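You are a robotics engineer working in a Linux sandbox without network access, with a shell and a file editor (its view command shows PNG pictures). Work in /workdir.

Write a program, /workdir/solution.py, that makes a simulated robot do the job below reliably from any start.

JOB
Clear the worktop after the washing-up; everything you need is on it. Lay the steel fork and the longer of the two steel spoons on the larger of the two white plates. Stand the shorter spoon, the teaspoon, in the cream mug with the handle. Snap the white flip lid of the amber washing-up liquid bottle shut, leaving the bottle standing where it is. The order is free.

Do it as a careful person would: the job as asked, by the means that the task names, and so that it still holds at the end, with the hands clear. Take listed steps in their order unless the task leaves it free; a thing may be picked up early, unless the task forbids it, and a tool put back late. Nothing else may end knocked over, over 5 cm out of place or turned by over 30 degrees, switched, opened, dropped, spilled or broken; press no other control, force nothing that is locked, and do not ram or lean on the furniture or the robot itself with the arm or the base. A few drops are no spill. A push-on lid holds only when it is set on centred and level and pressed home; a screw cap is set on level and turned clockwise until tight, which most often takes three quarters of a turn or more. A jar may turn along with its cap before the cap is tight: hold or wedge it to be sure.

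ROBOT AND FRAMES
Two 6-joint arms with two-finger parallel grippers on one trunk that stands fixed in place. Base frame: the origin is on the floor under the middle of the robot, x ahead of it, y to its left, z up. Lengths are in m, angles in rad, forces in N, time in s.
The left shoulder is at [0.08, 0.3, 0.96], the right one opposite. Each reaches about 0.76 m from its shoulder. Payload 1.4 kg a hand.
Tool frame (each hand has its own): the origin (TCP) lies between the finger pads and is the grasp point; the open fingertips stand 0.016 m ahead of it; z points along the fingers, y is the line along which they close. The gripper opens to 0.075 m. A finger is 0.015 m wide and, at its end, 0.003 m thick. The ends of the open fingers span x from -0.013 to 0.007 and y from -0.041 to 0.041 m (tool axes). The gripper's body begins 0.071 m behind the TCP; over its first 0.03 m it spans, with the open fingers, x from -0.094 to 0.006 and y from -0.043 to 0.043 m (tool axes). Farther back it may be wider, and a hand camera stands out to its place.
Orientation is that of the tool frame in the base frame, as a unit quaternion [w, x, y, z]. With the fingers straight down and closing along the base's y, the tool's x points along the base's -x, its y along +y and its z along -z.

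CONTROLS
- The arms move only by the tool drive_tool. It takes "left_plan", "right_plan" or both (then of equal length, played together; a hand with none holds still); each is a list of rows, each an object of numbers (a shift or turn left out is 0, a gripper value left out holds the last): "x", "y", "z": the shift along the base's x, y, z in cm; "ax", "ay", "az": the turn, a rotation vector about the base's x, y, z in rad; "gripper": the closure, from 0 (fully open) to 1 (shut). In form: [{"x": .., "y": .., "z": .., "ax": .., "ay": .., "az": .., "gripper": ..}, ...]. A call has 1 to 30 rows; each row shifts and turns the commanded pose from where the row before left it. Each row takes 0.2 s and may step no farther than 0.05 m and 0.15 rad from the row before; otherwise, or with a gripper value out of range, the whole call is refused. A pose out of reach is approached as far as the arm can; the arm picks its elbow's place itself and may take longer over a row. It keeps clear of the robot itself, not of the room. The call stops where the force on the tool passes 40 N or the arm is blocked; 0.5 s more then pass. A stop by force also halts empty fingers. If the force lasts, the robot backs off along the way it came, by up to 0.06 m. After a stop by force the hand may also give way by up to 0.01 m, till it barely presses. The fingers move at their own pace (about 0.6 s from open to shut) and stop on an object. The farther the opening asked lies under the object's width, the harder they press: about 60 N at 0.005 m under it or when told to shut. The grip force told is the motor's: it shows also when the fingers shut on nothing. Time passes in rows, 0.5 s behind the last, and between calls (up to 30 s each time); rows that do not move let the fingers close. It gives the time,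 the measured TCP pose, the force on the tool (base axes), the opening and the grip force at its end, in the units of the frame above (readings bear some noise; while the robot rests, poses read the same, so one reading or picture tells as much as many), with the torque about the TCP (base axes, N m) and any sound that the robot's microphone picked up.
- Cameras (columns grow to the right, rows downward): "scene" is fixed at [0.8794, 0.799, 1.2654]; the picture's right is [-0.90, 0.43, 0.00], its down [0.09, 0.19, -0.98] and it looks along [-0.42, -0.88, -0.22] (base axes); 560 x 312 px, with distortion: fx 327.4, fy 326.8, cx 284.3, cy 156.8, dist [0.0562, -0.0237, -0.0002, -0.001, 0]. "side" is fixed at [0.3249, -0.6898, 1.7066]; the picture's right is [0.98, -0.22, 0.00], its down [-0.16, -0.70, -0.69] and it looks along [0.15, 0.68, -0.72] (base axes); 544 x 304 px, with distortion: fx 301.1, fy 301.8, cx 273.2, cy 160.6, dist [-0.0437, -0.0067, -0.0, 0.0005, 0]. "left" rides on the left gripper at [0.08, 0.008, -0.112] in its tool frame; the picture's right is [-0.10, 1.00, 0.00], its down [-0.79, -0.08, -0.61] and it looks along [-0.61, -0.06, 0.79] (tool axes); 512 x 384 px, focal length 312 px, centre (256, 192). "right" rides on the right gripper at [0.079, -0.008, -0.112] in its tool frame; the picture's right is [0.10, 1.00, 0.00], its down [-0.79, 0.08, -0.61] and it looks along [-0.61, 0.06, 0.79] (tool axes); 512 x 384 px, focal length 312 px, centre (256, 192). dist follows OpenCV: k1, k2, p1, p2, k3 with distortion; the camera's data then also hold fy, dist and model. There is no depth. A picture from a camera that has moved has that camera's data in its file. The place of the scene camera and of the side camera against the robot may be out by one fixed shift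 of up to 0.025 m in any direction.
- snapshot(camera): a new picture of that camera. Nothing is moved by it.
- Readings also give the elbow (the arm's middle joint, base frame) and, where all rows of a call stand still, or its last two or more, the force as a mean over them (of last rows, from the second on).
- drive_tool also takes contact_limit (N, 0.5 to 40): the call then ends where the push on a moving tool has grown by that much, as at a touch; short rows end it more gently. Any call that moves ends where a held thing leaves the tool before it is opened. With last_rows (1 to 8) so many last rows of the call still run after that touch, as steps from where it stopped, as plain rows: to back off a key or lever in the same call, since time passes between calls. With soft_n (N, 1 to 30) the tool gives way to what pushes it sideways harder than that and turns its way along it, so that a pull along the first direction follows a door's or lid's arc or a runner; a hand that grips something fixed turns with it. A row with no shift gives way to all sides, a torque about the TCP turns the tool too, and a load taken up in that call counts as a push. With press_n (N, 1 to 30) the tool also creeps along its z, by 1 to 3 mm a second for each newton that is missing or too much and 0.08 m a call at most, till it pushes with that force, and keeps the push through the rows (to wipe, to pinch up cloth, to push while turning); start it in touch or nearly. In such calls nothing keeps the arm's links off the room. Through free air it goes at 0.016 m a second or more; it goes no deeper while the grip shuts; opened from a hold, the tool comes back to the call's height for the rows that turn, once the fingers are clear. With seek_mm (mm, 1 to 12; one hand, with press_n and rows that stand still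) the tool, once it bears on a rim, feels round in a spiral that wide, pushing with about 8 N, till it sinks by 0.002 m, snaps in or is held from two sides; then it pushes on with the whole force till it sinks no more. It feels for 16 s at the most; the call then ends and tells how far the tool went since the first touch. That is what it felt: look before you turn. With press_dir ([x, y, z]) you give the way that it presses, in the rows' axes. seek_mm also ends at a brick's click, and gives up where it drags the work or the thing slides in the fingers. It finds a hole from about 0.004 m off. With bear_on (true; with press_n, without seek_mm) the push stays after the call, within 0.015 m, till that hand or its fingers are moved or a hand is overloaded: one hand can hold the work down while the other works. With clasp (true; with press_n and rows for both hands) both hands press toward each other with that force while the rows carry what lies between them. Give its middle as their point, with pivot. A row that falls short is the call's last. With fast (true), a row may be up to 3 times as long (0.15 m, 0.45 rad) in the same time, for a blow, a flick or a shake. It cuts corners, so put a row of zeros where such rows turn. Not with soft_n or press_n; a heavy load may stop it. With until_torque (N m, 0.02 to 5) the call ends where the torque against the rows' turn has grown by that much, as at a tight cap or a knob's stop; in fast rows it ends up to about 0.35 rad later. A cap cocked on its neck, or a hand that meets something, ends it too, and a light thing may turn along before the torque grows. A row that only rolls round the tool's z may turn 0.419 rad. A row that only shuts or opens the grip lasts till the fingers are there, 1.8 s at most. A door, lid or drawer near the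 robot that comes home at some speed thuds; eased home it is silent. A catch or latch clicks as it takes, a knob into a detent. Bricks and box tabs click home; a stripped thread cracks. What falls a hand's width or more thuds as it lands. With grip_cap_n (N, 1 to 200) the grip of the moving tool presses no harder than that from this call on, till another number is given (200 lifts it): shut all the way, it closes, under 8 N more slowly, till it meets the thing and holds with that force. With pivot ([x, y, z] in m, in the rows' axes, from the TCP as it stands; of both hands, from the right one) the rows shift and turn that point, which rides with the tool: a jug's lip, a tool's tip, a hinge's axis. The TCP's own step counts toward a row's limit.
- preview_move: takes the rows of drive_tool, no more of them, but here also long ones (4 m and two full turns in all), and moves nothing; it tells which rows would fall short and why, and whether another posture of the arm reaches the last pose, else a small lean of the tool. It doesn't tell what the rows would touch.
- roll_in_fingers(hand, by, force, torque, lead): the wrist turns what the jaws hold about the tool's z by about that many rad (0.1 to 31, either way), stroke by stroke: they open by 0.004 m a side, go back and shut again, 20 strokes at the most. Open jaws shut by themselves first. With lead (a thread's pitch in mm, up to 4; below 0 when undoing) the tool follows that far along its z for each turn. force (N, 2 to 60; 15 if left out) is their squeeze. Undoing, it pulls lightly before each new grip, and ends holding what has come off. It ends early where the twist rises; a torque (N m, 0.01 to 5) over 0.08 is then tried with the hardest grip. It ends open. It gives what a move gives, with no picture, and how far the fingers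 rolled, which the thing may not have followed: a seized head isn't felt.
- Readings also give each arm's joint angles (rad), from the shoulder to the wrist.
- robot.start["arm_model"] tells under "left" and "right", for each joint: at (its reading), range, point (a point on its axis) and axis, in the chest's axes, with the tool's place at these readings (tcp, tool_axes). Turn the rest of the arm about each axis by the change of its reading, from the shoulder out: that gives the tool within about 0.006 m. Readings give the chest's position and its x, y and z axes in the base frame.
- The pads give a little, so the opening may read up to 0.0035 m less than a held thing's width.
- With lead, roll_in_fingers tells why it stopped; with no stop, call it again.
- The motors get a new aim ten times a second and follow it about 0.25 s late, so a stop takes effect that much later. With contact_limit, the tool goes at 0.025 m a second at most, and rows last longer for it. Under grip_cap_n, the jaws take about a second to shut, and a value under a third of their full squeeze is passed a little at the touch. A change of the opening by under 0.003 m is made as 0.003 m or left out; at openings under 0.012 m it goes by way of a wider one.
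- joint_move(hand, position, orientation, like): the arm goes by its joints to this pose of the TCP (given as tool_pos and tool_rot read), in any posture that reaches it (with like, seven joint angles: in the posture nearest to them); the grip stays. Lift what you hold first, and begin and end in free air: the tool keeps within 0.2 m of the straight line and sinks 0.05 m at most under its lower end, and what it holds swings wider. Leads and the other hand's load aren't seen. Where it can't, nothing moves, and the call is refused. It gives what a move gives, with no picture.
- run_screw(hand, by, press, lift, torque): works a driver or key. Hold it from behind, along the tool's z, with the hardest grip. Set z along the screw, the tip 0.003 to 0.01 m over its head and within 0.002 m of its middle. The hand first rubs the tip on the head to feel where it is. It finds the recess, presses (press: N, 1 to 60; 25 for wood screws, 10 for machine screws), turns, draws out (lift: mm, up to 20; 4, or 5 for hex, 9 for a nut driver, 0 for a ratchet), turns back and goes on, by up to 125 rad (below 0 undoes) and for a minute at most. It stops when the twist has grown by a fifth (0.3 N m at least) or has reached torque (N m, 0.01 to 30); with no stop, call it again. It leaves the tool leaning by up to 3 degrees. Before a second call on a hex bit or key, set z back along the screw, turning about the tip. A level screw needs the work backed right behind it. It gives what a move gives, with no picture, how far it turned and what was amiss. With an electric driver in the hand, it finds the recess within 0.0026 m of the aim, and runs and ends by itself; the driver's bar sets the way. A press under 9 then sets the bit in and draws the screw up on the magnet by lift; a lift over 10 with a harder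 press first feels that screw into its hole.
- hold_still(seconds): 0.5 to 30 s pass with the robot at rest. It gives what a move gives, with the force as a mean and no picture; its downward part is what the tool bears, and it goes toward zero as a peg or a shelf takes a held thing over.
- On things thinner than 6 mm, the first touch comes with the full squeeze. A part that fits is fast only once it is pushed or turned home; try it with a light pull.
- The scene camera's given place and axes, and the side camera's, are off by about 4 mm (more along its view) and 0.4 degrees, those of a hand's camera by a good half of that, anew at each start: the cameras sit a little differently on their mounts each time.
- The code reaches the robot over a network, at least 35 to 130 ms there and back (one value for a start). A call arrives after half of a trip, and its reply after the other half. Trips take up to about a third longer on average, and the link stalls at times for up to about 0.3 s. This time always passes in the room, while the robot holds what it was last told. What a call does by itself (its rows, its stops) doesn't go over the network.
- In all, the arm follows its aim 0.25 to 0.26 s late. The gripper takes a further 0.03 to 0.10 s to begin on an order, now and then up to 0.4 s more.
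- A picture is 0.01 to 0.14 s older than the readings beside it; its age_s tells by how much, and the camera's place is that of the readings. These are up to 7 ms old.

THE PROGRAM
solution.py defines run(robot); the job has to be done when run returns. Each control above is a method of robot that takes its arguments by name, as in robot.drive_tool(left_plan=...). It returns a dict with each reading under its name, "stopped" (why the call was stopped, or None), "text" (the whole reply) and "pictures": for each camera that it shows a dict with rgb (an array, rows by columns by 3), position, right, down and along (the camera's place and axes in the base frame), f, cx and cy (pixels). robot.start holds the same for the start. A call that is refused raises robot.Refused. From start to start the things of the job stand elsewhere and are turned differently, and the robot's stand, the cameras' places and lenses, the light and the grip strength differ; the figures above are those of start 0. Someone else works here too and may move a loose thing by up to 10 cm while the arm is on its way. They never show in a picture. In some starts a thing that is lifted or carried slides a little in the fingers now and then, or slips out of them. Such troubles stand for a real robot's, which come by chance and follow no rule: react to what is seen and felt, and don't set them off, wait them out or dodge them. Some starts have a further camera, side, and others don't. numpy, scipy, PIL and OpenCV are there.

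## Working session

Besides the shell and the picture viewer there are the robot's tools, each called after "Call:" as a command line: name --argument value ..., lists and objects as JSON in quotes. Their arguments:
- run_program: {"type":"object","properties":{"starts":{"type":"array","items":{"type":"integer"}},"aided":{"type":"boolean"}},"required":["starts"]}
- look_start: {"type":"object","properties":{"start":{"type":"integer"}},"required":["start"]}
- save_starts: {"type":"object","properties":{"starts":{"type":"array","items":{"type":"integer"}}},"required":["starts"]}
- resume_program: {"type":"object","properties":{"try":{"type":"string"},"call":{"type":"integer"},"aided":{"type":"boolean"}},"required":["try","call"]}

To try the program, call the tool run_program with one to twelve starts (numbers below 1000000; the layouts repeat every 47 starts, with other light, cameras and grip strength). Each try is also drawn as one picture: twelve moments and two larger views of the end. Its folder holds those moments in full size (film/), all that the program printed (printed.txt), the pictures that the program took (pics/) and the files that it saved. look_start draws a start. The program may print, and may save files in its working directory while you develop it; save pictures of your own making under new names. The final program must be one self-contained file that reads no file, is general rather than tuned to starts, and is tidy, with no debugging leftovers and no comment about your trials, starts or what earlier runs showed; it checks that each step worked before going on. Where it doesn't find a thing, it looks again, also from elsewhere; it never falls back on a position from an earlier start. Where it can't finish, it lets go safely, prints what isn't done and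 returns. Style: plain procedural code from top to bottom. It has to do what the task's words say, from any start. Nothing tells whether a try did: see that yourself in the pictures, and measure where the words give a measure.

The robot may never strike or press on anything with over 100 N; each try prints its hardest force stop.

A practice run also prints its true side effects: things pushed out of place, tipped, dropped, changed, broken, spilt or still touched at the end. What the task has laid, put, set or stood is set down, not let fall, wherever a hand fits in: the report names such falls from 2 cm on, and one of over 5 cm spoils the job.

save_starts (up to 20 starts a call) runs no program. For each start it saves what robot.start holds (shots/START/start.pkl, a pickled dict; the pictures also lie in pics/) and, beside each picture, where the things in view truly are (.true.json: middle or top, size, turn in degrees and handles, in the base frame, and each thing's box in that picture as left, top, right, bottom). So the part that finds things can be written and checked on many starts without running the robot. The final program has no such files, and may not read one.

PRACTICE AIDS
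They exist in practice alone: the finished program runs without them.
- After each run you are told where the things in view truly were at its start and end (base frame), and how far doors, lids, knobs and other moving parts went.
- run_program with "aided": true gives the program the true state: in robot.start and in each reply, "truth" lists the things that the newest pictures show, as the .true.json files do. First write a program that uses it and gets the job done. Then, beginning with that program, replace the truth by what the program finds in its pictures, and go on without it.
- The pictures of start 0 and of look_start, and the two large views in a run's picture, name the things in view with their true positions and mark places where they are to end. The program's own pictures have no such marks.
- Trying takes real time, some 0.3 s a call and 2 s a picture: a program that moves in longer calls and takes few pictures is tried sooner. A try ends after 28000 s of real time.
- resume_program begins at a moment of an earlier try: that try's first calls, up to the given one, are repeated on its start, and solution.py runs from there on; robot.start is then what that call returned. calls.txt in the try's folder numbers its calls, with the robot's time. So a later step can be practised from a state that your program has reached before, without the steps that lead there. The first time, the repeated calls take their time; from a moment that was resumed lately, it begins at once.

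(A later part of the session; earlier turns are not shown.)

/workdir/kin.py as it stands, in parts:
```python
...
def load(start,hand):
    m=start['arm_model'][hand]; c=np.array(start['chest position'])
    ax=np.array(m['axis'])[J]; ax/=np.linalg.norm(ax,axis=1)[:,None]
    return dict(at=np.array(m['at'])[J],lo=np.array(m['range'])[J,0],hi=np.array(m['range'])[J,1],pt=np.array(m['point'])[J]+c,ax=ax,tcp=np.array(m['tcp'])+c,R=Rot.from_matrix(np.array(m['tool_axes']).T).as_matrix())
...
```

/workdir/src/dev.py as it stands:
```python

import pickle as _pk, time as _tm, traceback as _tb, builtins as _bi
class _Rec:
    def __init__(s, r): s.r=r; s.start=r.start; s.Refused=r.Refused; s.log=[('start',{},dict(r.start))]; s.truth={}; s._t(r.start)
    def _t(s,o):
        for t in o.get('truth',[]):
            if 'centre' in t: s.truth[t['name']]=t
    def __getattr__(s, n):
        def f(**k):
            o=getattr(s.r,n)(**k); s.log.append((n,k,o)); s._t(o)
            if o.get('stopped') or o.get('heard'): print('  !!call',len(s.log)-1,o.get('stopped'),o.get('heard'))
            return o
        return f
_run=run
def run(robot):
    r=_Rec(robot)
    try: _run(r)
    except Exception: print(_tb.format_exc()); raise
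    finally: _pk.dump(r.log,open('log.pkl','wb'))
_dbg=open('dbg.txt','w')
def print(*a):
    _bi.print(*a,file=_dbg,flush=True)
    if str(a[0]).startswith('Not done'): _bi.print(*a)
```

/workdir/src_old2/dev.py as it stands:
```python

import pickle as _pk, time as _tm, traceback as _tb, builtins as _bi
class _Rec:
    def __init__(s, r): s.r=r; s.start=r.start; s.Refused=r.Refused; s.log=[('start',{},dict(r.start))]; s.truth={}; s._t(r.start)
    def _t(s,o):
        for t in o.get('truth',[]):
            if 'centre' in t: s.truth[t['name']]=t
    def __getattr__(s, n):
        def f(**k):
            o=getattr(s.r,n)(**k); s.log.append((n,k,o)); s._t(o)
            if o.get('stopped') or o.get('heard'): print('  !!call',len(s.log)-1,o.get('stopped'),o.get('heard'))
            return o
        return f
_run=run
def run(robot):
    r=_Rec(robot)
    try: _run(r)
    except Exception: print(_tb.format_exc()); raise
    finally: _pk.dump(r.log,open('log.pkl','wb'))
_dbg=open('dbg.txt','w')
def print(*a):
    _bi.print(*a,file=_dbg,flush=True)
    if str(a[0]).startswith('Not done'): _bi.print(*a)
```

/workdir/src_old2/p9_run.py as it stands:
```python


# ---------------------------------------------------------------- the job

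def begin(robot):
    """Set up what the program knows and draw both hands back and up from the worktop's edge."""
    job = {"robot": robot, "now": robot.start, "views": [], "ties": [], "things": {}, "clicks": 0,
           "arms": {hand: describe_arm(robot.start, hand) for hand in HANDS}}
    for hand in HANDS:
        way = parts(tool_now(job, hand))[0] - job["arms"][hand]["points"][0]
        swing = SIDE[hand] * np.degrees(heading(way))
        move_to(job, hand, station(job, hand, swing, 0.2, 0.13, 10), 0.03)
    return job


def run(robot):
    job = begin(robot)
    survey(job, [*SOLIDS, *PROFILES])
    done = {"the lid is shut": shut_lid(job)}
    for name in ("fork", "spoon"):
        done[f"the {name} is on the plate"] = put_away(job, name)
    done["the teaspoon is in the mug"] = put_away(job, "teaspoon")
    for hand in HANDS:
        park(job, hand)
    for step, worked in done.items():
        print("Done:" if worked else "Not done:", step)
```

```bash
cd /workdir && cat mk.sh && wc -l src/* && cat src/p9_run.py
```

```text
#!/bin/sh
# ./mk.sh [x files]: debug build; ./mk.sh final: tidy build
cd /workdir
if [ "$1" = final ]; then cat src/p*.py | grep -v '#DBG' > solution.py; else cat src/p*.py src/dbg.py "$@" src/dev.py > solution.py; fi
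python -m py_compile solution.py; python -m pyflakes solution.py 2>/dev/null | head
   30 src/dbg.py
   23 src/dev.py
  289 src/p1_arm.py
  226 src/p2_views.py
  125 src/p3_solids.py
  197 src/p4_cutlery.py
  134 src/p5_ways.py
  117 src/p6_things.py
  265 src/p7_handling.py
  147 src/p8_lid.py
   43 src/p9_run.py
    5 src/x_head.py
   37 src/x_lid.py
   39 src/x_pick.py
   27 src/x_survey.py
 1704 total


# ---------------------------------------------------------------- the job

OUTCOMES = {"lid": "lid shut", "fork": "fork on the plate", "spoon": "spoon on the plate",
            "teaspoon": "teaspoon in the mug"}


def begin(robot):
    """Set up what the program knows and draw both hands back and up from the worktop's edge."""
    job = {"robot": robot, "now": robot.start, "views": [], "ties": [], "things": {}, "clicked": False,
           "to do": ["lid", *PROFILES],
           "arms": {hand: describe_arm(robot.start, hand) for hand in HANDS}}
    for hand in HANDS:
        way = parts(tool_now(job, hand))[0] - job["arms"][hand]["points"][0]
        swing = SIDE[hand] * np.degrees(heading(way))
        move_to(job, hand, station(job, hand, swing, 0.2, 0.13, 10), 0.03)
    return job


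def check_plate(job):
    """Look once more at what has been laid on the plate, and list again what is no longer there."""
    for name in ("fork", "spoon"):
        if name not in job["to do"]:
            check_place(job, nearer_hand(job, job["things"][name]["pose"]), name)
            if not on_plate(job, name):
                job["to do"].append(name)


def run(robot):
    job = begin(robot)
    survey(job, {*SOLIDS, *PROFILES})
    for _ in range(3):
        for step in list(job["to do"]):
            if shut_lid(job) if step == "lid" else put_away(job, step):
                job["to do"].remove(step)
        check_plate(job)
        if not job["to do"]:
            break
    for hand in HANDS:
        park(job, hand)
    for step, outcome in OUTCOMES.items():
        print("Not done:" if step in job["to do"] else "Done:", outcome)
```

```bash
cd /workdir && cat src/p1_arm.py
```

```text
"""Clear the worktop: fork and spoon onto the dinner plate, teaspoon into the mug, flip lid shut.

The arms' readings are some degrees off, so every hand-camera picture is tied to the earlier ones
by the speckle of the worktop, and all poses are corrected by what those ties tell.
"""
import cv2
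import numpy as np
from scipy import ndimage
from scipy.spatial import KDTree
from scipy.spatial.transform import Rotation

HANDS = ("left", "right")
SIDE = {"left": 1.0, "right": -1.0}
JOINTS = [0, 1, 3, 4, 5, 6]
REST_POSTURE = np.array([0.0, 0.14, 2.065, 0.935, 1.57, 0.0])
JOINT_OFFSETS = np.radians([0.4, 0.3, 0.4, 3.0, 2.0, 2.2])
UPPER_ARM_AT_TRUNK = -0.9
UP = np.array([0.0, 0.0, 1.0])
TOP = 0.9
FULL_WIDTH = 0.075
FINGERTIP = np.array([0.002, 0.0, 0.016])


# ---------------------------------------------------------------- geometry

def turn(vector):
    """Rotation matrices from rotation vectors."""
    vector = np.asarray(vector, float)
    return Rotation.from_rotvec(vector.reshape(-1, 3)).as_matrix().reshape(vector.shape + (3,))


def turn_vector(matrix):
    return Rotation.from_matrix(matrix).as_rotvec()


def apply(matrix, vector):
    return np.einsum("...ij,...j->...i", matrix, vector)


def norm(vector):
    return np.linalg.norm(vector, axis=-1)


def level(angle):
    """Level unit vectors with the given headings."""
    return np.stack([np.cos(angle), np.sin(angle), np.zeros_like(angle)], -1)


def heading(vector):
    return np.arctan2(vector[..., 1], vector[..., 0])


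def wrap(angle):
    return (angle + np.pi) % (2 * np.pi) - np.pi


def cross_matrix(vector):
    return np.cross(np.eye(3), vector[..., None, :])


def combinations(*choices):
    return [grid.ravel() for grid in np.meshgrid(*choices, indexing="ij")]


def frame(place, axes=np.eye(3)):
    """Frames, as 4 x 4 matrices, from their places and axes."""
    shape = np.broadcast_shapes(np.shape(place)[:-1], axes.shape[:-2])
    frames = np.tile(np.eye(4), shape + (1, 1))
    frames[..., :3, :3], frames[..., :3, 3] = axes, place
    return frames


def parts(frames):
    return frames[..., :3, 3], frames[..., :3, :3]


def carried(frames, points):
    """Where a list of points, given in a frame's own axes, lies for each of the frames."""
    return apply(frames[..., None, :3, :3], points) + frames[..., None, :3, 3]


def raised(frames, height):
    return frame(height * UP) @ frames


def backed(frames, distance):
    return frames @ frame(-distance * UP)


def tool_axes(ahead, tilt, bank=0.0):
    """Tool orientation with the camera behind, the fingers tilted ahead and banked to the left."""
    ahead, tilt, bank = np.broadcast_arrays(ahead, tilt, bank)
    return (turn(ahead[..., None] * UP) @ turn(bank[..., None] * [1.0, 0, 0])
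            @ turn(tilt[..., None] * [0, -1.0, 0]) @ np.diag([-1.0, 1.0, -1.0]))


# ---------------------------------------------------------------- the arms

def read_pose(readings, hand):
    w, x, y, z = readings[hand + "_tool_rot"]
    return np.array(readings[hand + "_tool_pos"]), Rotation.from_quat([x, y, z, w]).as_matrix()


def picture_axes(picture):
    axes = np.column_stack([picture["right"], picture["down"], picture["along"]])
    return Rotation.from_matrix(axes).as_matrix()


def forward(arm, joints):
    """Tool place and axes, and a point and the axis of each joint, at the given joint readings."""
    axes, shift, points, pins = np.eye(3), np.zeros(joints.shape[:-1] + (3,)), [], []
    for k, (point, pin) in enumerate(zip(arm["points"], arm["pins"])):
        points.append(axes @ point + shift)
        axes = axes @ turn((joints[..., k, None] - arm["at"][k]) * pin)
        pins.append(axes @ pin)
        shift = points[-1] - axes @ point
    return axes @ arm["tcp"] + shift, axes @ arm["axes"], np.stack(points, -2), np.stack(pins, -2)


def link_angles(arm, place, axes):
    """Closed-form angles between the links for a tool pose."""
    upper, fore, short = arm["lengths"]
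    wrist = place + axes @ arm["wrist"]
    swing = heading(wrist - arm["points"][0])
    out, fingers = level(swing), axes[..., 2]
    pitch = np.arctan2(-fingers[..., 2], (fingers * out).sum(-1))
    yaw = np.arcsin(np.clip((fingers * level(swing + np.pi / 2)).sum(-1), -1, 1))
    normal = np.sin(pitch)[..., None] * out + np.cos(pitch)[..., None] * UP
    roll = np.arctan2((axes[..., 1] * normal).sum(-1), -(axes[..., 0] * normal).sum(-1))
    reach = ((wrist - arm["points"][0]) * out).sum(-1) - arm["offset"] - short * np.cos(pitch)
    rise = wrist[..., 2] - arm["points"][1, 2] + short * np.sin(pitch)
    bend = np.arccos(np.clip((reach**2 + rise**2 - upper**2 - fore**2) / (2 * upper * fore), -1, 1))
    lift = np.arctan2(-rise, reach) - np.arctan2(fore * np.sin(bend), upper + fore * np.cos(bend))
    return np.stack([swing, lift, bend, pitch - lift - bend, yaw, roll], -1)


def describe_arm(start, hand):
    model, chest = start["arm_model"][hand], np.array(start["chest position"])
    points, pins = np.array(model["point"])[JOINTS] + chest, np.array(model["axis"])[JOINTS]
    arm = {"at": np.array(model["at"])[JOINTS], "range": np.array(model["range"])[JOINTS],
           "points": points, "pins": pins / norm(pins)[:, None], "tcp": model["tcp"] + chest,
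           "axes": Rotation.from_matrix(np.transpose(model["tool_axes"])).as_matrix()}
    arm["range"][1, 0] = max(arm["range"][1, 0], UPPER_ARM_AT_TRUNK)
    wrist = points[5] + pins[5] * ((points[4] - points[5]) @ pins[5])
    arm["wrist"] = (wrist - arm["tcp"]) @ arm["axes"]
    arm["lengths"] = norm(np.array([points[2], points[3], wrist]) - points[1:4])
    arm["offset"] = norm((points[1] - points[0])[:2])
    arm["angles"] = link_angles(arm, arm["tcp"], arm["axes"])
    nudged = link_angles(arm, *forward(arm, arm["at"] + 0.05 * np.eye(6))[:2])
    arm["signs"] = np.sign(np.diag(nudged - arm["angles"]))
    arm["rest_shifts"] = joint_modes(arm, REST_POSTURE)[0][:3]
    place, axes = read_pose(start, hand)
    picture = start["pictures"][hand]
    arm["camera"] = (picture["position"] - place) @ axes
    arm["camera_axes"] = axes.T @ picture_axes(picture)
    arm["aim"] = inverse(arm, place, axes)[0]
    return arm


def inverse(arm, place, axes):
    """Joint readings for a read tool pose, and the angle left to the nearest limit."""
    angles = link_angles(arm, place, axes)
    joints = arm["at"] + arm["signs"] * (angles - arm["angles"])
    slack = np.minimum(joints - arm["range"][:, 0], arm["range"][:, 1] - joints).min(-1)
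    return joints, np.minimum(slack, 0.5 * (angles[..., 2] - 0.05))


def joint_modes(arm, joints):
    """Shift and turn of the tool by typical joint offsets and by the joints' sag under weight."""
    place, axes, points, pins = forward(arm, joints)
    moves = np.concatenate([np.cross(pins, place[..., None, :] - points), pins], -1)
    moves = np.swapaxes(moves, -1, -2)
    hand = place + axes @ (0.85 * arm["wrist"])
    lever = np.cross(pins, hand[..., None, :] - points)[..., None, :, 2]
    return np.concatenate([moves * JOINT_OFFSETS, 0.03 * moves * lever], -1), axes


def error_modes(arm, joints):
    """Shift and turn of the tool by one standard deviation of each fault that an arm may have.
    The arm is set up so that its joints' faults leave the tool's place right in the rest posture."""
    moves, axes = joint_modes(arm, joints)
    moves[..., :3, :] -= arm["rest_shifts"]
    none = np.zeros_like(axes)
    return np.concatenate([moves, np.concatenate([0.002 * axes, none], -2),
                           np.concatenate([none, 0.005 * axes], -2),
                           np.concatenate([none + 0.0015 * np.eye(3), none], -2)], -1)


def local_error(joints, others):
    """Covariance of the part of the error that only similar postures share."""
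    likeness = np.exp(-0.5 * (norm(joints[..., None, :] - others) / 0.6) ** 2)
    return likeness[..., None] * np.repeat([0.0008, 0.003], 3) ** 2


def pose_error(job, hand, joints):
    """Expected shift and turn from the read tool pose to the true one."""
    arm = job["arms"][hand]
    if "faults" not in arm:
        return np.zeros_like(joints)
    local = (local_error(joints, arm["postures"]) * arm["weights"]).sum(-2)
    return error_modes(arm, joints) @ arm["faults"] + local


def true_tool(job, hand, joints):
    place, axes = forward(job["arms"][hand], joints)[:2]
    error = pose_error(job, hand, joints)
    return frame(place + error[..., :3], turn(error[..., 3:]) @ axes)


def joints_for(job, hand, tools):
    """Joint readings that bring the tool truly to the given frames, and their slack."""
    arm, (place, axes) = job["arms"][hand], parts(tools)
    joints, slack = inverse(arm, place, axes)
    for _ in range(2):
        error = pose_error(job, hand, joints)
        joints, slack = inverse(arm, place - error[..., :3], turn(-error[..., 3:]) @ axes)
    return joints, slack


def joints_now(job, hand):
    return inverse(job["arms"][hand], *read_pose(job["now"], hand))[0]


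def tool_now(job, hand):
    return true_tool(job, hand, joints_now(job, hand))


def drive(job, hand, rows):
    """Play rows for one hand; tell whether it got to their end, or nearly."""
    arm = job["arms"][hand]
    for first in range(0, len(rows), 30):
        job["now"] = reply = job["robot"].drive_tool(**{hand + "_plan": rows[first:first + 30]})
        job["clicked"] |= "click" in str(reply.get("heard"))
        if reply["stopped"] or "out of reach" in reply["text"]:
            short = norm(forward(arm, arm["aim"])[0] - reply[hand + "_tool_pos"])
            arm["aim"] = joints_now(job, hand)
            return not reply["stopped"] and short < 0.02
    return True


def follow(job, hand, postures, step):
    """Command one set of joint readings after another, easing in and out, in rows of at most a step."""
    arm = job["arms"][hand]
    postures = np.clip(postures, *(arm["range"] + [0.02, -0.02]).T)
    path = np.concatenate(np.linspace([arm["aim"], *postures[:-1]], postures, 5, axis=1))
    places, axes = forward(arm, path)[:2]
    efforts = np.max([norm(np.diff(places, axis=0)), np.abs(np.diff(path, axis=0)).max(-1) / 6,
                      norm(turn_vector(axes[1:] @ np.swapaxes(axes[:-1], 1, 2))) / 4], axis=0)
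    done = np.r_[0, np.cumsum(efforts + 1e-9)]
    count = np.arange(int(done[-1] / step) + 4)
    pace = np.cumsum(np.min([count / 2, (count[::-1] + 1) / 4, np.ones(len(count))], axis=0))
    marks = np.column_stack([np.interp(pace / pace[-1], done / done[-1], joint) for joint in path.T])
    places, axes = forward(arm, marks)[:2]
    steps = np.hstack([100 * np.diff(places, axis=0),
                       turn_vector(axes[1:] @ np.swapaxes(axes[:-1], 1, 2))])
    arm["aim"] = path[-1]
    return drive(job, hand, [dict(zip(("x", "y", "z", "ax", "ay", "az"), row)) for row in steps.tolist()])


def move_to(job, hand, tool, step=0.015):
    """Drive the tool straight to a true frame."""
    (here, facing), (place, axes) = parts(true_tool(job, hand, job["arms"][hand]["aim"])), parts(tool)
    share = np.linspace(0.1, 1, 10)[:, None]
    way = frame(here + share * (place - here), turn(share * turn_vector(axes @ facing.T)) @ facing)
    return follow(job, hand, joints_for(job, hand, way)[0], step)


def shift(job, hand, offset, step=0.008):
    """Shift the commanded pose without turning it."""
    return move_to(job, hand, frame(offset) @ true_tool(job, hand, job["arms"][hand]["aim"]), step)


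def creep(job, hand, tool):
    """Slowly command as much more as the soft joints stand away from a true frame nearby."""
    rest = joints_for(job, hand, tool)[0] - joints_now(job, hand)
    return follow(job, hand, [job["arms"][hand]["aim"] + rest], 0.005)


def settle(job, hand, tool, fine=0.0015, near=0.008):
    """Make up for what the soft joints have left of the way to a true frame; tell whether it is near."""
    for _ in range(3):
        if fine < norm(parts(tool_now(job, hand) - tool)[0]) < 0.03:
            creep(job, hand, tool)
    return norm(parts(tool_now(job, hand) - tool)[0]) < near


def set_width(job, hand, width):
    drive(job, hand, [{"gripper": 1 - width / FULL_WIDTH}, {}])
    return job["now"][hand + "_width"]
```

```bash
cd /workdir && cat src/p8_lid.py && grep -n "" runs/014_start18/dbg.txt | sed -n 1,60p | cut -c1-260
```

```text
# ---------------------------------------------------------------- the flip lid

CAP_RADIUS, CAP_FOOT, CAP_TOP, LID_THICKNESS = 0.0157, 0.1845, 0.1955, 0.008
LID_LANDMARKS = np.array([[0, y, z] for y, z in ((-0.03, 0.235), (0, 0.235), (0.03, 0.235), (0, CAP_TOP),
                                                 (-0.04, 0.135), (0.04, 0.135), (0, 0.005))])
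# The spot under the fingers that works the lid, and its ways: distance back from the cap's middle
# against the shutting direction, and height over the cap. A lid that shuts toward the arm is drawn.
PAD = np.array([0.0075, 0.0, 0.006])
SWEEP = [(0.05, 0.052), (0.05, 0.022), (0.034, 0.022), (0.018, 0.022), (0.0, 0.021)]
DRAW = [(0.024, 0.052), (0.024, 0.035), (0.016, 0.03), (0.008, 0.026), (0.0, 0.021)]


def cap_shift(view, bottle):
    """By how much, across the line of sight, a view shows the cap off its noted place, and how well."""
    towards = heading(view["place"][:2] - bottle[:2])
    shoulder = np.hypot(0.021 * np.sin(towards - bottle[2]), 0.016 * np.cos(towards - bottle[2]))
    arc = CAP_RADIUS * level(np.radians([-75, -40, -12, 12, 40, 75]))
    strokes = [pair + z * UP for pair in np.stack([arc[:-1], arc[1:]], 1) for z in (CAP_FOOT, CAP_TOP)]
    for side in (-1, 1):
        for line in ([[0, side * CAP_RADIUS, CAP_FOOT], [0, side * CAP_RADIUS, CAP_TOP]],
                     [[0, side * shoulder, 0.172], [0, side * 0.0112, CAP_FOOT - 0.001]]):
            points = np.linspace(*line, 4)
            strokes.extend(np.stack([points[:-1], points[1:]], 1))
    probes = np.array([[[0.011, y, CAP_FOOT + z] for z in (-0.004, 0.004)] for y in (-0.007, 0, 0.007)])
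    aside, lift = combinations(np.arange(-0.012, 0.0121, 0.0005), np.arange(-0.01, 0.0101, 0.0005))
    shifts = aside[:, None] * level(towards + np.pi / 2) + lift[:, None] * UP
    poses = np.column_stack([bottle[:2] + shifts[:, :2], 0 * lift + towards, lift, 0 * lift, 0 * lift])
    amber = sample(colour_map(view, "amber"), project(view, laid_at(probes, poses))).mean(1) @ [1, -1] / 255
    scores = 0.7 * edge_support([view], laid_at(np.array(strokes), poses), 1.0).mean(-1) + 0.3 * amber
    return shifts[scores.argmax()], scores.max()


def lid_scores(view, cap, settings):
    """How well a view shows the lid's silhouette at each setting of shutting direction and angle."""
    hinges = frame(cap, turn(settings[:, :1] * UP)) @ frame([-CAP_RADIUS, 0, 0])
    lids = hinges @ frame(np.zeros(3), turn(settings[:, 1:] * [0, -1.0, 0])) @ frame([CAP_RADIUS, 0, 0])
    ring = level(np.linspace(0, 2 * np.pi, 25))
    eyes = carried(np.linalg.inv(lids), view["place"][None])[:, 0]
    outer = (eyes @ (ring[:-1] + ring[1:]).T > 0) != (eyes[:, 2:] > 0)
    rims = CAP_RADIUS * np.stack([ring[:-1], ring[1:]], 1) + LID_THICKNESS * outer[..., None, None] * UP
    strokes = carried(lids[:, None], rims)
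    clear = strokes[..., 2].mean(-1) > cap[2] + 0.004
    return (edge_support([view], strokes, 1.0) * clear).sum(-1) / clear.sum(-1)


def read_lid(views, bottle):
    """The direction in which the lid shuts, the angle at which it stands, and how sure that is."""
    settings = np.radians(np.column_stack(combinations(np.arange(0, 360, 6), np.arange(0, 131, 5))))
    scores, count = np.zeros(len(settings)), 0
    for view in views:
        offset, fit = cap_shift(view, bottle)
        if fit > 0.33:
            scores += lid_scores(view, np.r_[bottle[:2], TOP + CAP_TOP] + offset, settings)
            count += 1
    global DBG; DBG = settings, scores / max(count, 1)  #DBG
    return *settings[scores.argmax()], scores.max() / max(count, 1)


def view_lid(job, hand):
    """Pictures of the bottle's top from two places with each hand, the given one last."""
    points = laid_at(LID_LANDMARKS, job["things"]["bottle"]["pose"] * [1, 1, 0, 0, 0, 0])
    views = []
    for each in sorted(HANDS, key=hand.__eq__):
        make_way(job, each)
        set_width(job, each, 0)
        for _ in range(2):
            views.append(look_at(job, each, points, views, from_above=1))
    return views


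def flat_tool(job, hand, pad, pitch):
    """A tool frame that has the pad under the fingers at a place and the fingers pitched down from
    level, as far as that is in reach; a pitch is kept the more, the greater it is."""
    out = heading(pad - job["arms"][hand]["points"][0])
    less, short = combinations(np.radians(np.arange(0, 20)), np.arange(0, 0.021, 0.002))
    axes = tool_axes(out, np.pi / 2 - pitch + less)
    tools = frame(pad - short[:, None] * level(out) - axes @ PAD, axes)
    beyond = np.maximum(0.06 - joints_for(job, hand, tools)[1], 0)
    return tools[np.argmin((0.7 + 12 * pitch) * less + 20 * short + 50 * beyond)]


def press_home(job, hand, cap, pitch):
    """Press ever harder on the lid till it clicks; stop at once if the fingers are not on it."""
    for count in range(24):
        pad = carried(tool_now(job, hand), PAD[None])[0] - cap
        dbg_lid(job, hand, "press", cap)  #DBG
        if job["clicked"] or pad[2] < LID_THICKNESS - 0.007 or norm(pad[:2]) > 0.02:
            break
        depth = 0.003 if count < 9 else 0.007
        if not creep(job, hand, flat_tool(job, hand, cap + (pad[2] - depth) * UP, pitch)):
            break


def stroke_lid(job, hand, direction):
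    """Sweep the lid down with the underside of the fingers and press it; tell whether it clicked."""
    bottle = job["things"]["bottle"]["pose"]
    cap = np.r_[bottle[:2], TOP + CAP_TOP]
    out = level(heading(cap - job["arms"][hand]["points"][0]))
    away = out @ level(direction)
    pitch = 0.04 + 0.08 * away
    ready = flat_tool(job, hand, cap - 0.09 * out + 0.048 * UP, 0.35)
    set_width(job, hand, 0.01)
    if not travel(job, hand, ready):
        return False
    offset, fit = cap_shift(look(job, hand), bottle)
    print("cap shift", offset.round(4), round(float(fit), 2), "away", round(float(away), 2))  #DBG
    if fit < 0.27:
        return False
    cap, job["clicked"] = cap + offset, False
    tools = [flat_tool(job, hand, cap - back * level(direction) + height * UP, pitch)
             for back, height in (SWEEP if away > -0.4 else DRAW)]
    going = follow(job, hand, joints_for(job, hand, tools[0][None])[0], 0.006)
    for tool in tools:
        going = going and creep(job, hand, tool) and not job["clicked"] and settle(job, hand, tool, 0.003, 0.015)
        dbg_lid(job, hand, "way", cap)  #DBG
    if going:
        press_home(job, hand, cap, pitch)
    pad = carried(tool_now(job, hand), PAD[None])[0]
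    follow(job, hand, joints_for(job, hand, np.array([
        flat_tool(job, hand, np.r_[pad[:2], cap[2] + 0.055], pitch), ready]))[0], 0.01)
    dbg_lid(job, hand, "back", cap)  #DBG
    return job["clicked"]


def shut_lid(job):
    """Snap the bottle's lid shut; tell whether it was heard to click and is seen to be shut."""
    direction, clicked = None, False
    for attempt in range(5):
        if not ("bottle" in job["things"] or survey(job, {"bottle"})):
            return False
        bottle = job["things"]["bottle"]
        hand = nearer_hand(job, bottle["pose"])
        views = view_lid(job, hand)
        if sum(confirm(job, "bottle", view) for view in views) < 3:
            find_again(job, hand, "bottle", bottle["pose"])
            continue
        seen_direction, angle, sureness = read_lid(views, bottle["pose"])
        print("lid", np.degrees([seen_direction, angle]).round(), round(float(sureness), 2), len(job["views"])); dbg_lidtruth(job)  #DBG
        if clicked and angle < np.radians(20):
            return True
        if direction is None or angle > np.radians(30):
            direction = seen_direction
        if attempt < 4:
            clicked = stroke_lid(job, hand, direction) or clicked
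    return False
1:note plate [ 0.515 -0.014  0.     0.     0.     0.   ] 0.4 v0+12 truth [0.514, -0.018, 0.912] 169.0 0
2:note mug [ 0.598 -0.469  0.     0.     0.     0.   ] 0.57 v0+12 truth [0.615, -0.478, 0.947] -34.0 0
3:note bottle [ 0.748 -0.004  0.347  0.     0.     0.   ] 0.32 v0+12
4:note spray [ 0.543  0.45  -1.571  0.     0.     0.   ] 0.77 v0+12 truth [0.55, 0.453, 1.035] -90.0 0
5:note fork [ 0.437  0.268  1.394 -0.     0.     0.032] 0.8 v0+12 truth [0.441, 0.265, 0.911] 79.0 0
6:note spoon [ 0.562  0.274 -1.311 -0.     0.    -0.032] 0.67 v0+12 truth [0.569, 0.271, 0.909] -78.0 0
7:note teaspoon [ 0.508 -0.306  1.155 -0.     0.    -0.12 ] 0.71 v0+12 truth [0.505, -0.305, 0.907] 68.0 0
8:  confirm bottle v15 [-12   1 100] seen 0.87 score 0.83
9:  confirm bottle v15 [   4    2 -133] seen 0.8 score 0.79
10:  confirm bottle v15 [  0  -1 100] seen 0.83 score 0.89
11:  confirm bottle v15 [ -1   1 -33] seen 1.0 score 0.78
12:lid [114.  75.] 0.43 16
13:   truth lid 113.0 70.0 cap err [0 3]
14:cap shift [ 0.002 -0.004  0.005] 0.57 away -0.01
15:   way c49 pad [ 21 -46  54] aim [ 21 -48  58] pitch -4.9 F [-4. -2. -0.] 70.0 [ 746  -20 1096]
16:   way c53 pad [ 21 -47  20] aim [ 22 -46  15] pitch 0.6 F [-9. -2. -2.] 70.0 [ 746  -20 1096]
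17:   way c58 pad [ 12 -31  23] aim [ 13 -28  18] pitch 0.3 F [-8. -3. -4.] 70.0 [ 746  -20 1096]
18:   way c62 pad [  6 -16  23] aim [  6 -13  22] pitch 1.7 F [-9. -4. -4.] 57.2 [ 746  -20 1096]
19:  !!call 63 stopped in row 3 (right hand): the force on the tool passed its limit at 40 N (the readings are from after the stop); the commanded pose is now the measured one None
20:   way c64 pad [  8 -13   5] aim [  8 -13   5] pitch 3.4 F [11.  3.  2.] 16.1 [ 746  -20 1096]
21:   back c66 pad [-85 -36  42] aim [-86 -33  43] pitch 19.9 F [11.  4.  4.] 13.2 [ 746  -20 1096]
22:  confirm bottle v20 [ -1  -1 -67] seen 0.85 score 0.68
23:  confirm bottle v20 [0 0 0] seen 0.93 score 0.78
24:  confirm bottle v20 [0 0 0] seen 0.8 score 0.85
25:  confirm bottle v20 [ 0  0 33] seen 1.0 score 0.79
26:lid [90. 15.] 0.47 21
27:   truth lid 113.0 13.2 cap err [-1  3]
28:cap shift [ 0.002 -0.003  0.   ] 0.56 away -0.01
29:   way c86 pad [ 20 -46  53] aim [ 24 -43  40] pitch -4.0 F [-6. -2. -4.] 13.2 [ 746  -20 1096]
30:   way c88 pad [ 21 -46  24] aim [ 23 -43   9] pitch 1.0 F [2. 2. 2.] 13.2 [ 746  -20 1096]
31:   way c91 pad [ 14 -31  21] aim [ 13 -27  28] pitch 1.3 F [-0. -1. -3.] 13.2 [ 746  -20 1096]
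32:   way c95 pad [  8 -17  21] aim [  8 -10  10] pitch 2.6 F [-7. -4. -3.] 13.2 [ 746  -20 1096]
33:  !!call 96 None click
34:   way c97 pad [ 2  1 10] aim [ 1  7 11] pitch 3.0 F [10.  4.  3.] -0.0 [ 746  -20 1096]
35:   back c99 pad [-85 -37  47] aim [-86 -34  48] pitch 20.0 F [-2. -1. -4.] -0.0 [ 746  -20 1096]
36:  confirm bottle v25 [0 0 0] seen 0.8 score 0.72
37:  confirm bottle v25 [  0   0 -33] seen 1.0 score 0.79
38:  confirm bottle v25 [ 0  0 33] seen 0.8 score 0.85
39:  confirm bottle v25 [  0   0 -33] seen 1.0 score 0.79
40:lid [342.   5.] 0.61 26
41:   truth lid 113.0 -0.0 cap err [0 3]
42:== fork left H t30 b-9 s-15 plate
43:  hover c114 tipz 65 err [-2  1  0] [-0.3  0.1 -0.1] F [-4.  2. -1.] w 0.0 39.3
44:  confirm fork v26 [ 2 -4 22] seen 0.89 score 0.09
45:note fork [ 0.464  0.362  1.392 -0.     0.     0.092] 0.71 v27+3 truth [0.464, 0.362, 0.911] 79.0 0
46:== fork left H t40 b-4 s-15 plate
47:  hover c125 tipz 57 err [ 2 -1 -1] [-0.2 -0.4 -0.1] F [-4.  2. -2.] w 0.0 35.4
48:  confirm fork v30 [0 0 0] seen 0.96 score 0.52
49:  confirm fork v31 [0 1 0] seen 0.61 score 0.74
50:  near c131 tipz 15 err [ 0 -1 -1] [ 0.2 -0.1  0.1] F [ 1. -1.  1.] w 0.026 0.0
51:  down c132 tipz 4 err [ 0 -4  3] [ 0.4  0.6 -1.2] F [ 0. -6.  8.] w 0.026 1.1
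52:  lifted c135 tipz 35 err [ -1   0 -10] [ 0.2  1.3 -0.2] F [ 0.  0. -3.] w 0.007 50.9
53:    inhand [6 1 8] 1 1.0
54:  over c140 tipz 43 err [ 0 -1 -2] [-0.3  0.3  0.1] F [ 4. -4.  1.] w 0.0069 50.8
55:    inhand [3 0 6] 2 0.0
56:  confirm plate v32 [ 3 -3  0] seen 0.36 score 0.9
57:  low c145 tipz 22 err [0 0 1] [-0.1 -0.1 -0.2] F [-1.  1.  1.] w 0.0069 51.4
58:    inhand [ 3 -1  7] 3 3.0
59:  confirm plate v33 [1 1 0] seen 0.31 score 0.89
60:  end c148 tipz 18 err [0 0 2] [ 0.1  0.2 -0. ] F [ 2. -3.  3.] w 0.0069 50.6
```

```bash
cd /workdir && cat src/dev.py && ls runs/014_start18 && sed -n 60,68p runs/014_start18/calls.txt | cut -c1-300 && cat > t30.py <<'E'
import pickle,sys,numpy as np
np.set_printoptions(precision=3,suppress=True,linewidth=200)
L=pickle.load(open('runs/%s/log.pkl'%sys.argv[1],'rb'))
for k in range(int(sys.argv[2]),int(sys.argv[3])):
    e=L[k]
    print(k,type(e), [type(x) for x in e] if isinstance(e,(list,tuple)) else list(e)[:30])
    break
E
python t30.py 014_start18 60 66
```

```text
import pickle as _pk, time as _tm, traceback as _tb, builtins as _bi
class _Rec:
    def __init__(s, r): s.r=r; s.start=r.start; s.Refused=r.Refused; s.log=[('start',{},dict(r.start))]; s.truth={}; s._t(r.start)
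    def _t(s,o):
        for t in o.get('truth',[]):
            if 'centre' in t: s.truth[t['name']]=t
    def __getattr__(s, n):
        def f(**k):
            o=getattr(s.r,n)(**k); s.log.append((n,k,o)); s._t(o)
            if o.get('stopped') or o.get('heard'): print('  !!call',len(s.log)-1,o.get('stopped'),o.get('heard'))
            return o
        return f
_run=run
def run(robot):
    r=_Rec(robot)
    try: _run(r)
    except Exception: print(_tb.format_exc()); raise
    finally: _pk.dump(r.log,open('log.pkl','wb'))
_dbg=open('dbg.txt','w')
def print(*a):
    _bi.print(*a,file=_dbg,flush=True)
    if str(a[0]).startswith('Not done'): _bi.print(*a)
calls.txt
dbg.txt
film
film.png
log.pkl
pics
printed.txt
solution.py
60 118.8 s drive_tool
61 120.1 s drive_tool
62 120.2 s snapshot
63 121.2 s drive_tool
64 121.3 s snapshot
65 125.7 s drive_tool
66 125.7 s snapshot
67 131.3 s drive_tool
68 132.2 s drive_tool
60 <class 'tuple'> [<class 'str'>, <class 'dict'>, <class 'dict'>]
```

```bash
cd /workdir && cat > t30.py <<'E'
import pickle,sys,numpy as np
np.set_printoptions(precision=3,suppress=True,linewidth=200)
L=pickle.load(open('runs/%s/log.pkl'%sys.argv[1],'rb'))
h=sys.argv[4]
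for k in range(int(sys.argv[2]),int(sys.argv[3])):
    n,a,o=L[k]
    if n!='drive_tool': print(k,n); continue
    rows=list(a.values())[0]
    s=np.array([[r.get(q,0) for q in ('x','y','z','ax','ay','az')] for r in rows])
    print(k,list(a)[0],len(rows),s.sum(0),'pos',np.array(o[h+'_tool_pos']),'J',np.array(o[h+'_joint angles']),'F',o[h+'_contact_force'],o[h+'_ft_torque'])
    if o['stopped']: print(o['text'][:700]); print(s)
E
python t30.py 014_start18 46 67 right; python t30.py 014_start18 86 99 right
```

```text
46 right_plan 21 [ 9.606 -1.718  1.117  0.157 -0.405 -0.074] pos [ 0.736 -0.056  1.195] J [ 0.353  0.981  0.     0.456 -0.031  1.599  0.012] F [-6.6, -0.6, -0.5] [0.01, 0.04, -0.01]
47 right_plan 4 [ 0.379 -0.114 -0.76  -0.003  0.003 -0.004] pos [ 0.744 -0.056  1.173] J [ 0.349  1.009  0.     0.473 -0.054  1.602  0.009] F [-6.8, -2.2, -2.2] [0.0, 0.01, -0.02]
48 right_plan 5 [-0.404 -0.162  1.392  0.005 -0.016  0.002] pos [ 0.74  -0.058  1.189] J [ 0.349  1.004  0.     0.436 -0.035  1.6    0.01 ] F [-4.5, -1.7, -0.4] [-0.05, 0.02, -0.03]
49 snapshot
50 right_plan 9 [ 0.21   0.127 -3.183 -0.03   0.085  0.   ] pos [ 0.743 -0.057  1.155] J [ 0.349  0.997  0.     0.506 -0.01   1.6    0.009] F [-8.0, -2.5, -3.7] [0.04, -0.08, -0.04]
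51 right_plan 4 [-0.102  0.04   0.279 -0.     0.004  0.001] pos [ 0.739 -0.058  1.171] J [0.349 0.986 0.    0.475 0.014 1.6   0.009] F [-7.4, -2.4, -2.5] [0.04, -0.1, 0.01]
52 right_plan 5 [ 0.332  0.167 -1.382 -0.006  0.02   0.001] pos [ 0.743 -0.057  1.155] J [0.347 1.007 0.    0.473 0.021 1.6   0.012] F [-8.8, -2.2, -1.9] [0.02, -0.09, -0.02]
53 snapshot
54 right_plan 6 [-0.687  1.532  0.241  0.001 -0.006  0.022] pos [ 0.741 -0.043  1.144] J [0.367 1.021 0.    0.48  0.017 1.6   0.01 ] F [9.7, 3.5, 2.7] [-0.01, -0.01, 0.04]
55 right_plan 5 [-0.51   0.097  1.392  0.009 -0.02   0.004] pos [ 0.736 -0.042  1.152] J [0.37  0.99  0.    0.515 0.    1.6   0.012] F [11.7, 3.6, 3.5] [-0.03, 0.07, 0.01]
56 right_plan 4 [-0.071  0.013  0.528  0.002 -0.01   0.001] pos [ 0.732 -0.043  1.176] J [0.37  0.979 0.    0.482 0.003 1.599 0.012] F [0.5, 0.8, 0.6] [0.03, -0.01, -0.04]
57 right_plan 6 [ 0.345  0.114 -1.862 -0.014  0.03  -0.002] pos [ 0.734 -0.041  1.159] J [0.372 0.983 0.    0.513 0.002 1.6   0.012] F [-8.4, -2.7, -3.8] [0.04, -0.06, 0.01]
58 snapshot
59 right_plan 6 [-0.46   1.42  -0.096 -0.008  0.016  0.021] pos [ 0.731 -0.03   1.157] J [0.389 1.016 0.    0.436 0.059 1.604 0.01 ] F [-8.9, -4.4, -3.4] [0.03, -0.05, -0.01]
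60 right_plan 3 [-0.127  0.279  0.034 -0.     0.001  0.008] pos [ 0.73  -0.025  1.153] J [0.394 1.019 0.    0.443 0.054 1.602 0.012] F [-9.6, -4.3, -2.8] [0.01, -0.15, -0.05]
61 right_plan 4 [-0.057 -0.166  0.448  0.001 -0.003 -0.001] pos [ 0.728 -0.027  1.159] J [0.394 1.025 0.    0.407 0.091 1.604 0.01 ] F [-9.3, -3.9, -3.5] [0.01, -0.1, -0.04]
62 snapshot
63 right_plan 6 [-0.542  1.595 -0.209  0.003 -0.006  0.025] pos [ 0.731 -0.023  1.141] J [0.398 1.051 0.    0.4   0.099 1.604 0.01 ] F [11.4, 3.4, 1.7] [0.01, 0.13, 0.06]
time_s: 121.2
left_tool_pos: [0.2279, 0.416, 1.0495]
left_tool_rot: [0.17, -0.33, 0.928, 0.043]
left_contact_force: [-0.3, -0.4, -0.4]
left_ft_torque: [-0.01, 0.0, 0.02]
left_width: 0.0
left_grasp_force: 38.9
left_joint angles: [-0.628, -0.368, 0.0, 1.84, 1.319, 1.559, 0.059]
left_elbow: [-0.001, 0.2561, 1.206]
right_tool_pos: [0.7311, -0.0228, 1.1411]
right_tool_rot: [0.701, -0.124, 0.689, 0.134]
right_contact_force: [11.4, 3.4, 1.7]
right_ft_torque: [0.01, 0.13, 0.06]
right_width: 0.01
right_grasp_force: 0.0
right_joint angles: [0.398, 1.051, 0.0, 0.4, 0.099, 1.604, 0.01]
right_elbow: [0.2898, -0.203, 1.091]
right joints allow a turn about the tool's z of: [1.92, -1.92]
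chest position: [-0
[[-0.065  0.2   -0.026  0.    -0.001  0.003]
 [-0.132  0.4   -0.052  0.001 -0.002  0.006]
 [-0.135  0.399 -0.052  0.001 -0.002  0.006]
 [-0.104  0.298 -0.04   0.001 -0.001  0.005]
 [-0.07   0.198 -0.027  0.    -0.001  0.003]
 [-0.036  0.099 -0.013  0.    -0.     0.002]]
64 snapshot
65 right_plan 19 [-8.737 -1.72   3.489 -0.113  0.269  0.027] pos [ 0.645 -0.043  1.175] J [0.421 0.778 0.    0.473 0.59  1.606 0.017] F [10.9, 3.6, 4.5] [-0.05, 0.13, 0.03]
66 snapshot
86 snapshot
87 right_plan 9 [ 0.158  0.08  -3.055 -0.032  0.087 -0.002] pos [ 0.742 -0.056  1.155] J [0.349 1.009 0.    0.468 0.033 1.597 0.014] F [2.4, 1.9, 1.6] [0.01, 0.04, 0.01]
88 snapshot
89 right_plan 6 [-0.641  1.453 -0.23  -0.004  0.004  0.02 ] pos [ 0.74  -0.043  1.131] J [0.367 1.016 0.    0.504 0.031 1.599 0.014] F [8.7, 2.9, 1.9] [-0.02, 0.08, 0.05]
90 right_plan 7 [-0.503  0.132  2.071  0.013 -0.038  0.002] pos [ 0.735 -0.041  1.151] J [0.372 0.991 0.    0.508 0.017 1.6   0.01 ] F [-0.4, -1.1, -3.2] [0.02, -0.07, 0.05]
91 snapshot
92 right_plan 6 [-0.63   1.408  0.112 -0.005  0.015  0.023] pos [ 0.724 -0.03   1.175] J [0.393 0.988 0.    0.44  0.065 1.6   0.012] F [-7.2, -3.6, -2.9] [0.03, -0.07, 0.0]
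93 right_plan 7 [ 0.433  0.315 -2.287 -0.015  0.036  0.004] pos [ 0.73  -0.027  1.148] J [0.393 1.019 0.    0.445 0.077 1.599 0.012] F [-3.9, -1.9, -1.6] [-0.01, -0.03, -0.02]
94 right_plan 3 [-0.066  0.007  0.459  0.003 -0.009 -0.   ] pos [ 0.73  -0.027  1.151] J [0.393 1.026 0.    0.421 0.091 1.599 0.012] F [-6.7, -3.5, -2.6] [-0.01, -0.04, -0.04]
95 snapshot
96 right_plan 6 [-0.756  1.675  0.036  0.003 -0.005  0.024] pos [ 0.725 -0.009  1.14 ] J [0.419 1.018 0.    0.475 0.051 1.602 0.012] F [9.8, 3.8, 2.8] [-0.04, 0.16, 0.01]
97 snapshot
98 right_plan 18 [-8.022 -3.726  3.537 -0.116  0.276 -0.004] pos [ 0.644 -0.043  1.175] J [0.422 0.768 0.    0.492 0.583 1.604 0.017] F [-2.4, -0.9, -3.9] [0.03, -0.01, 0.04]
```

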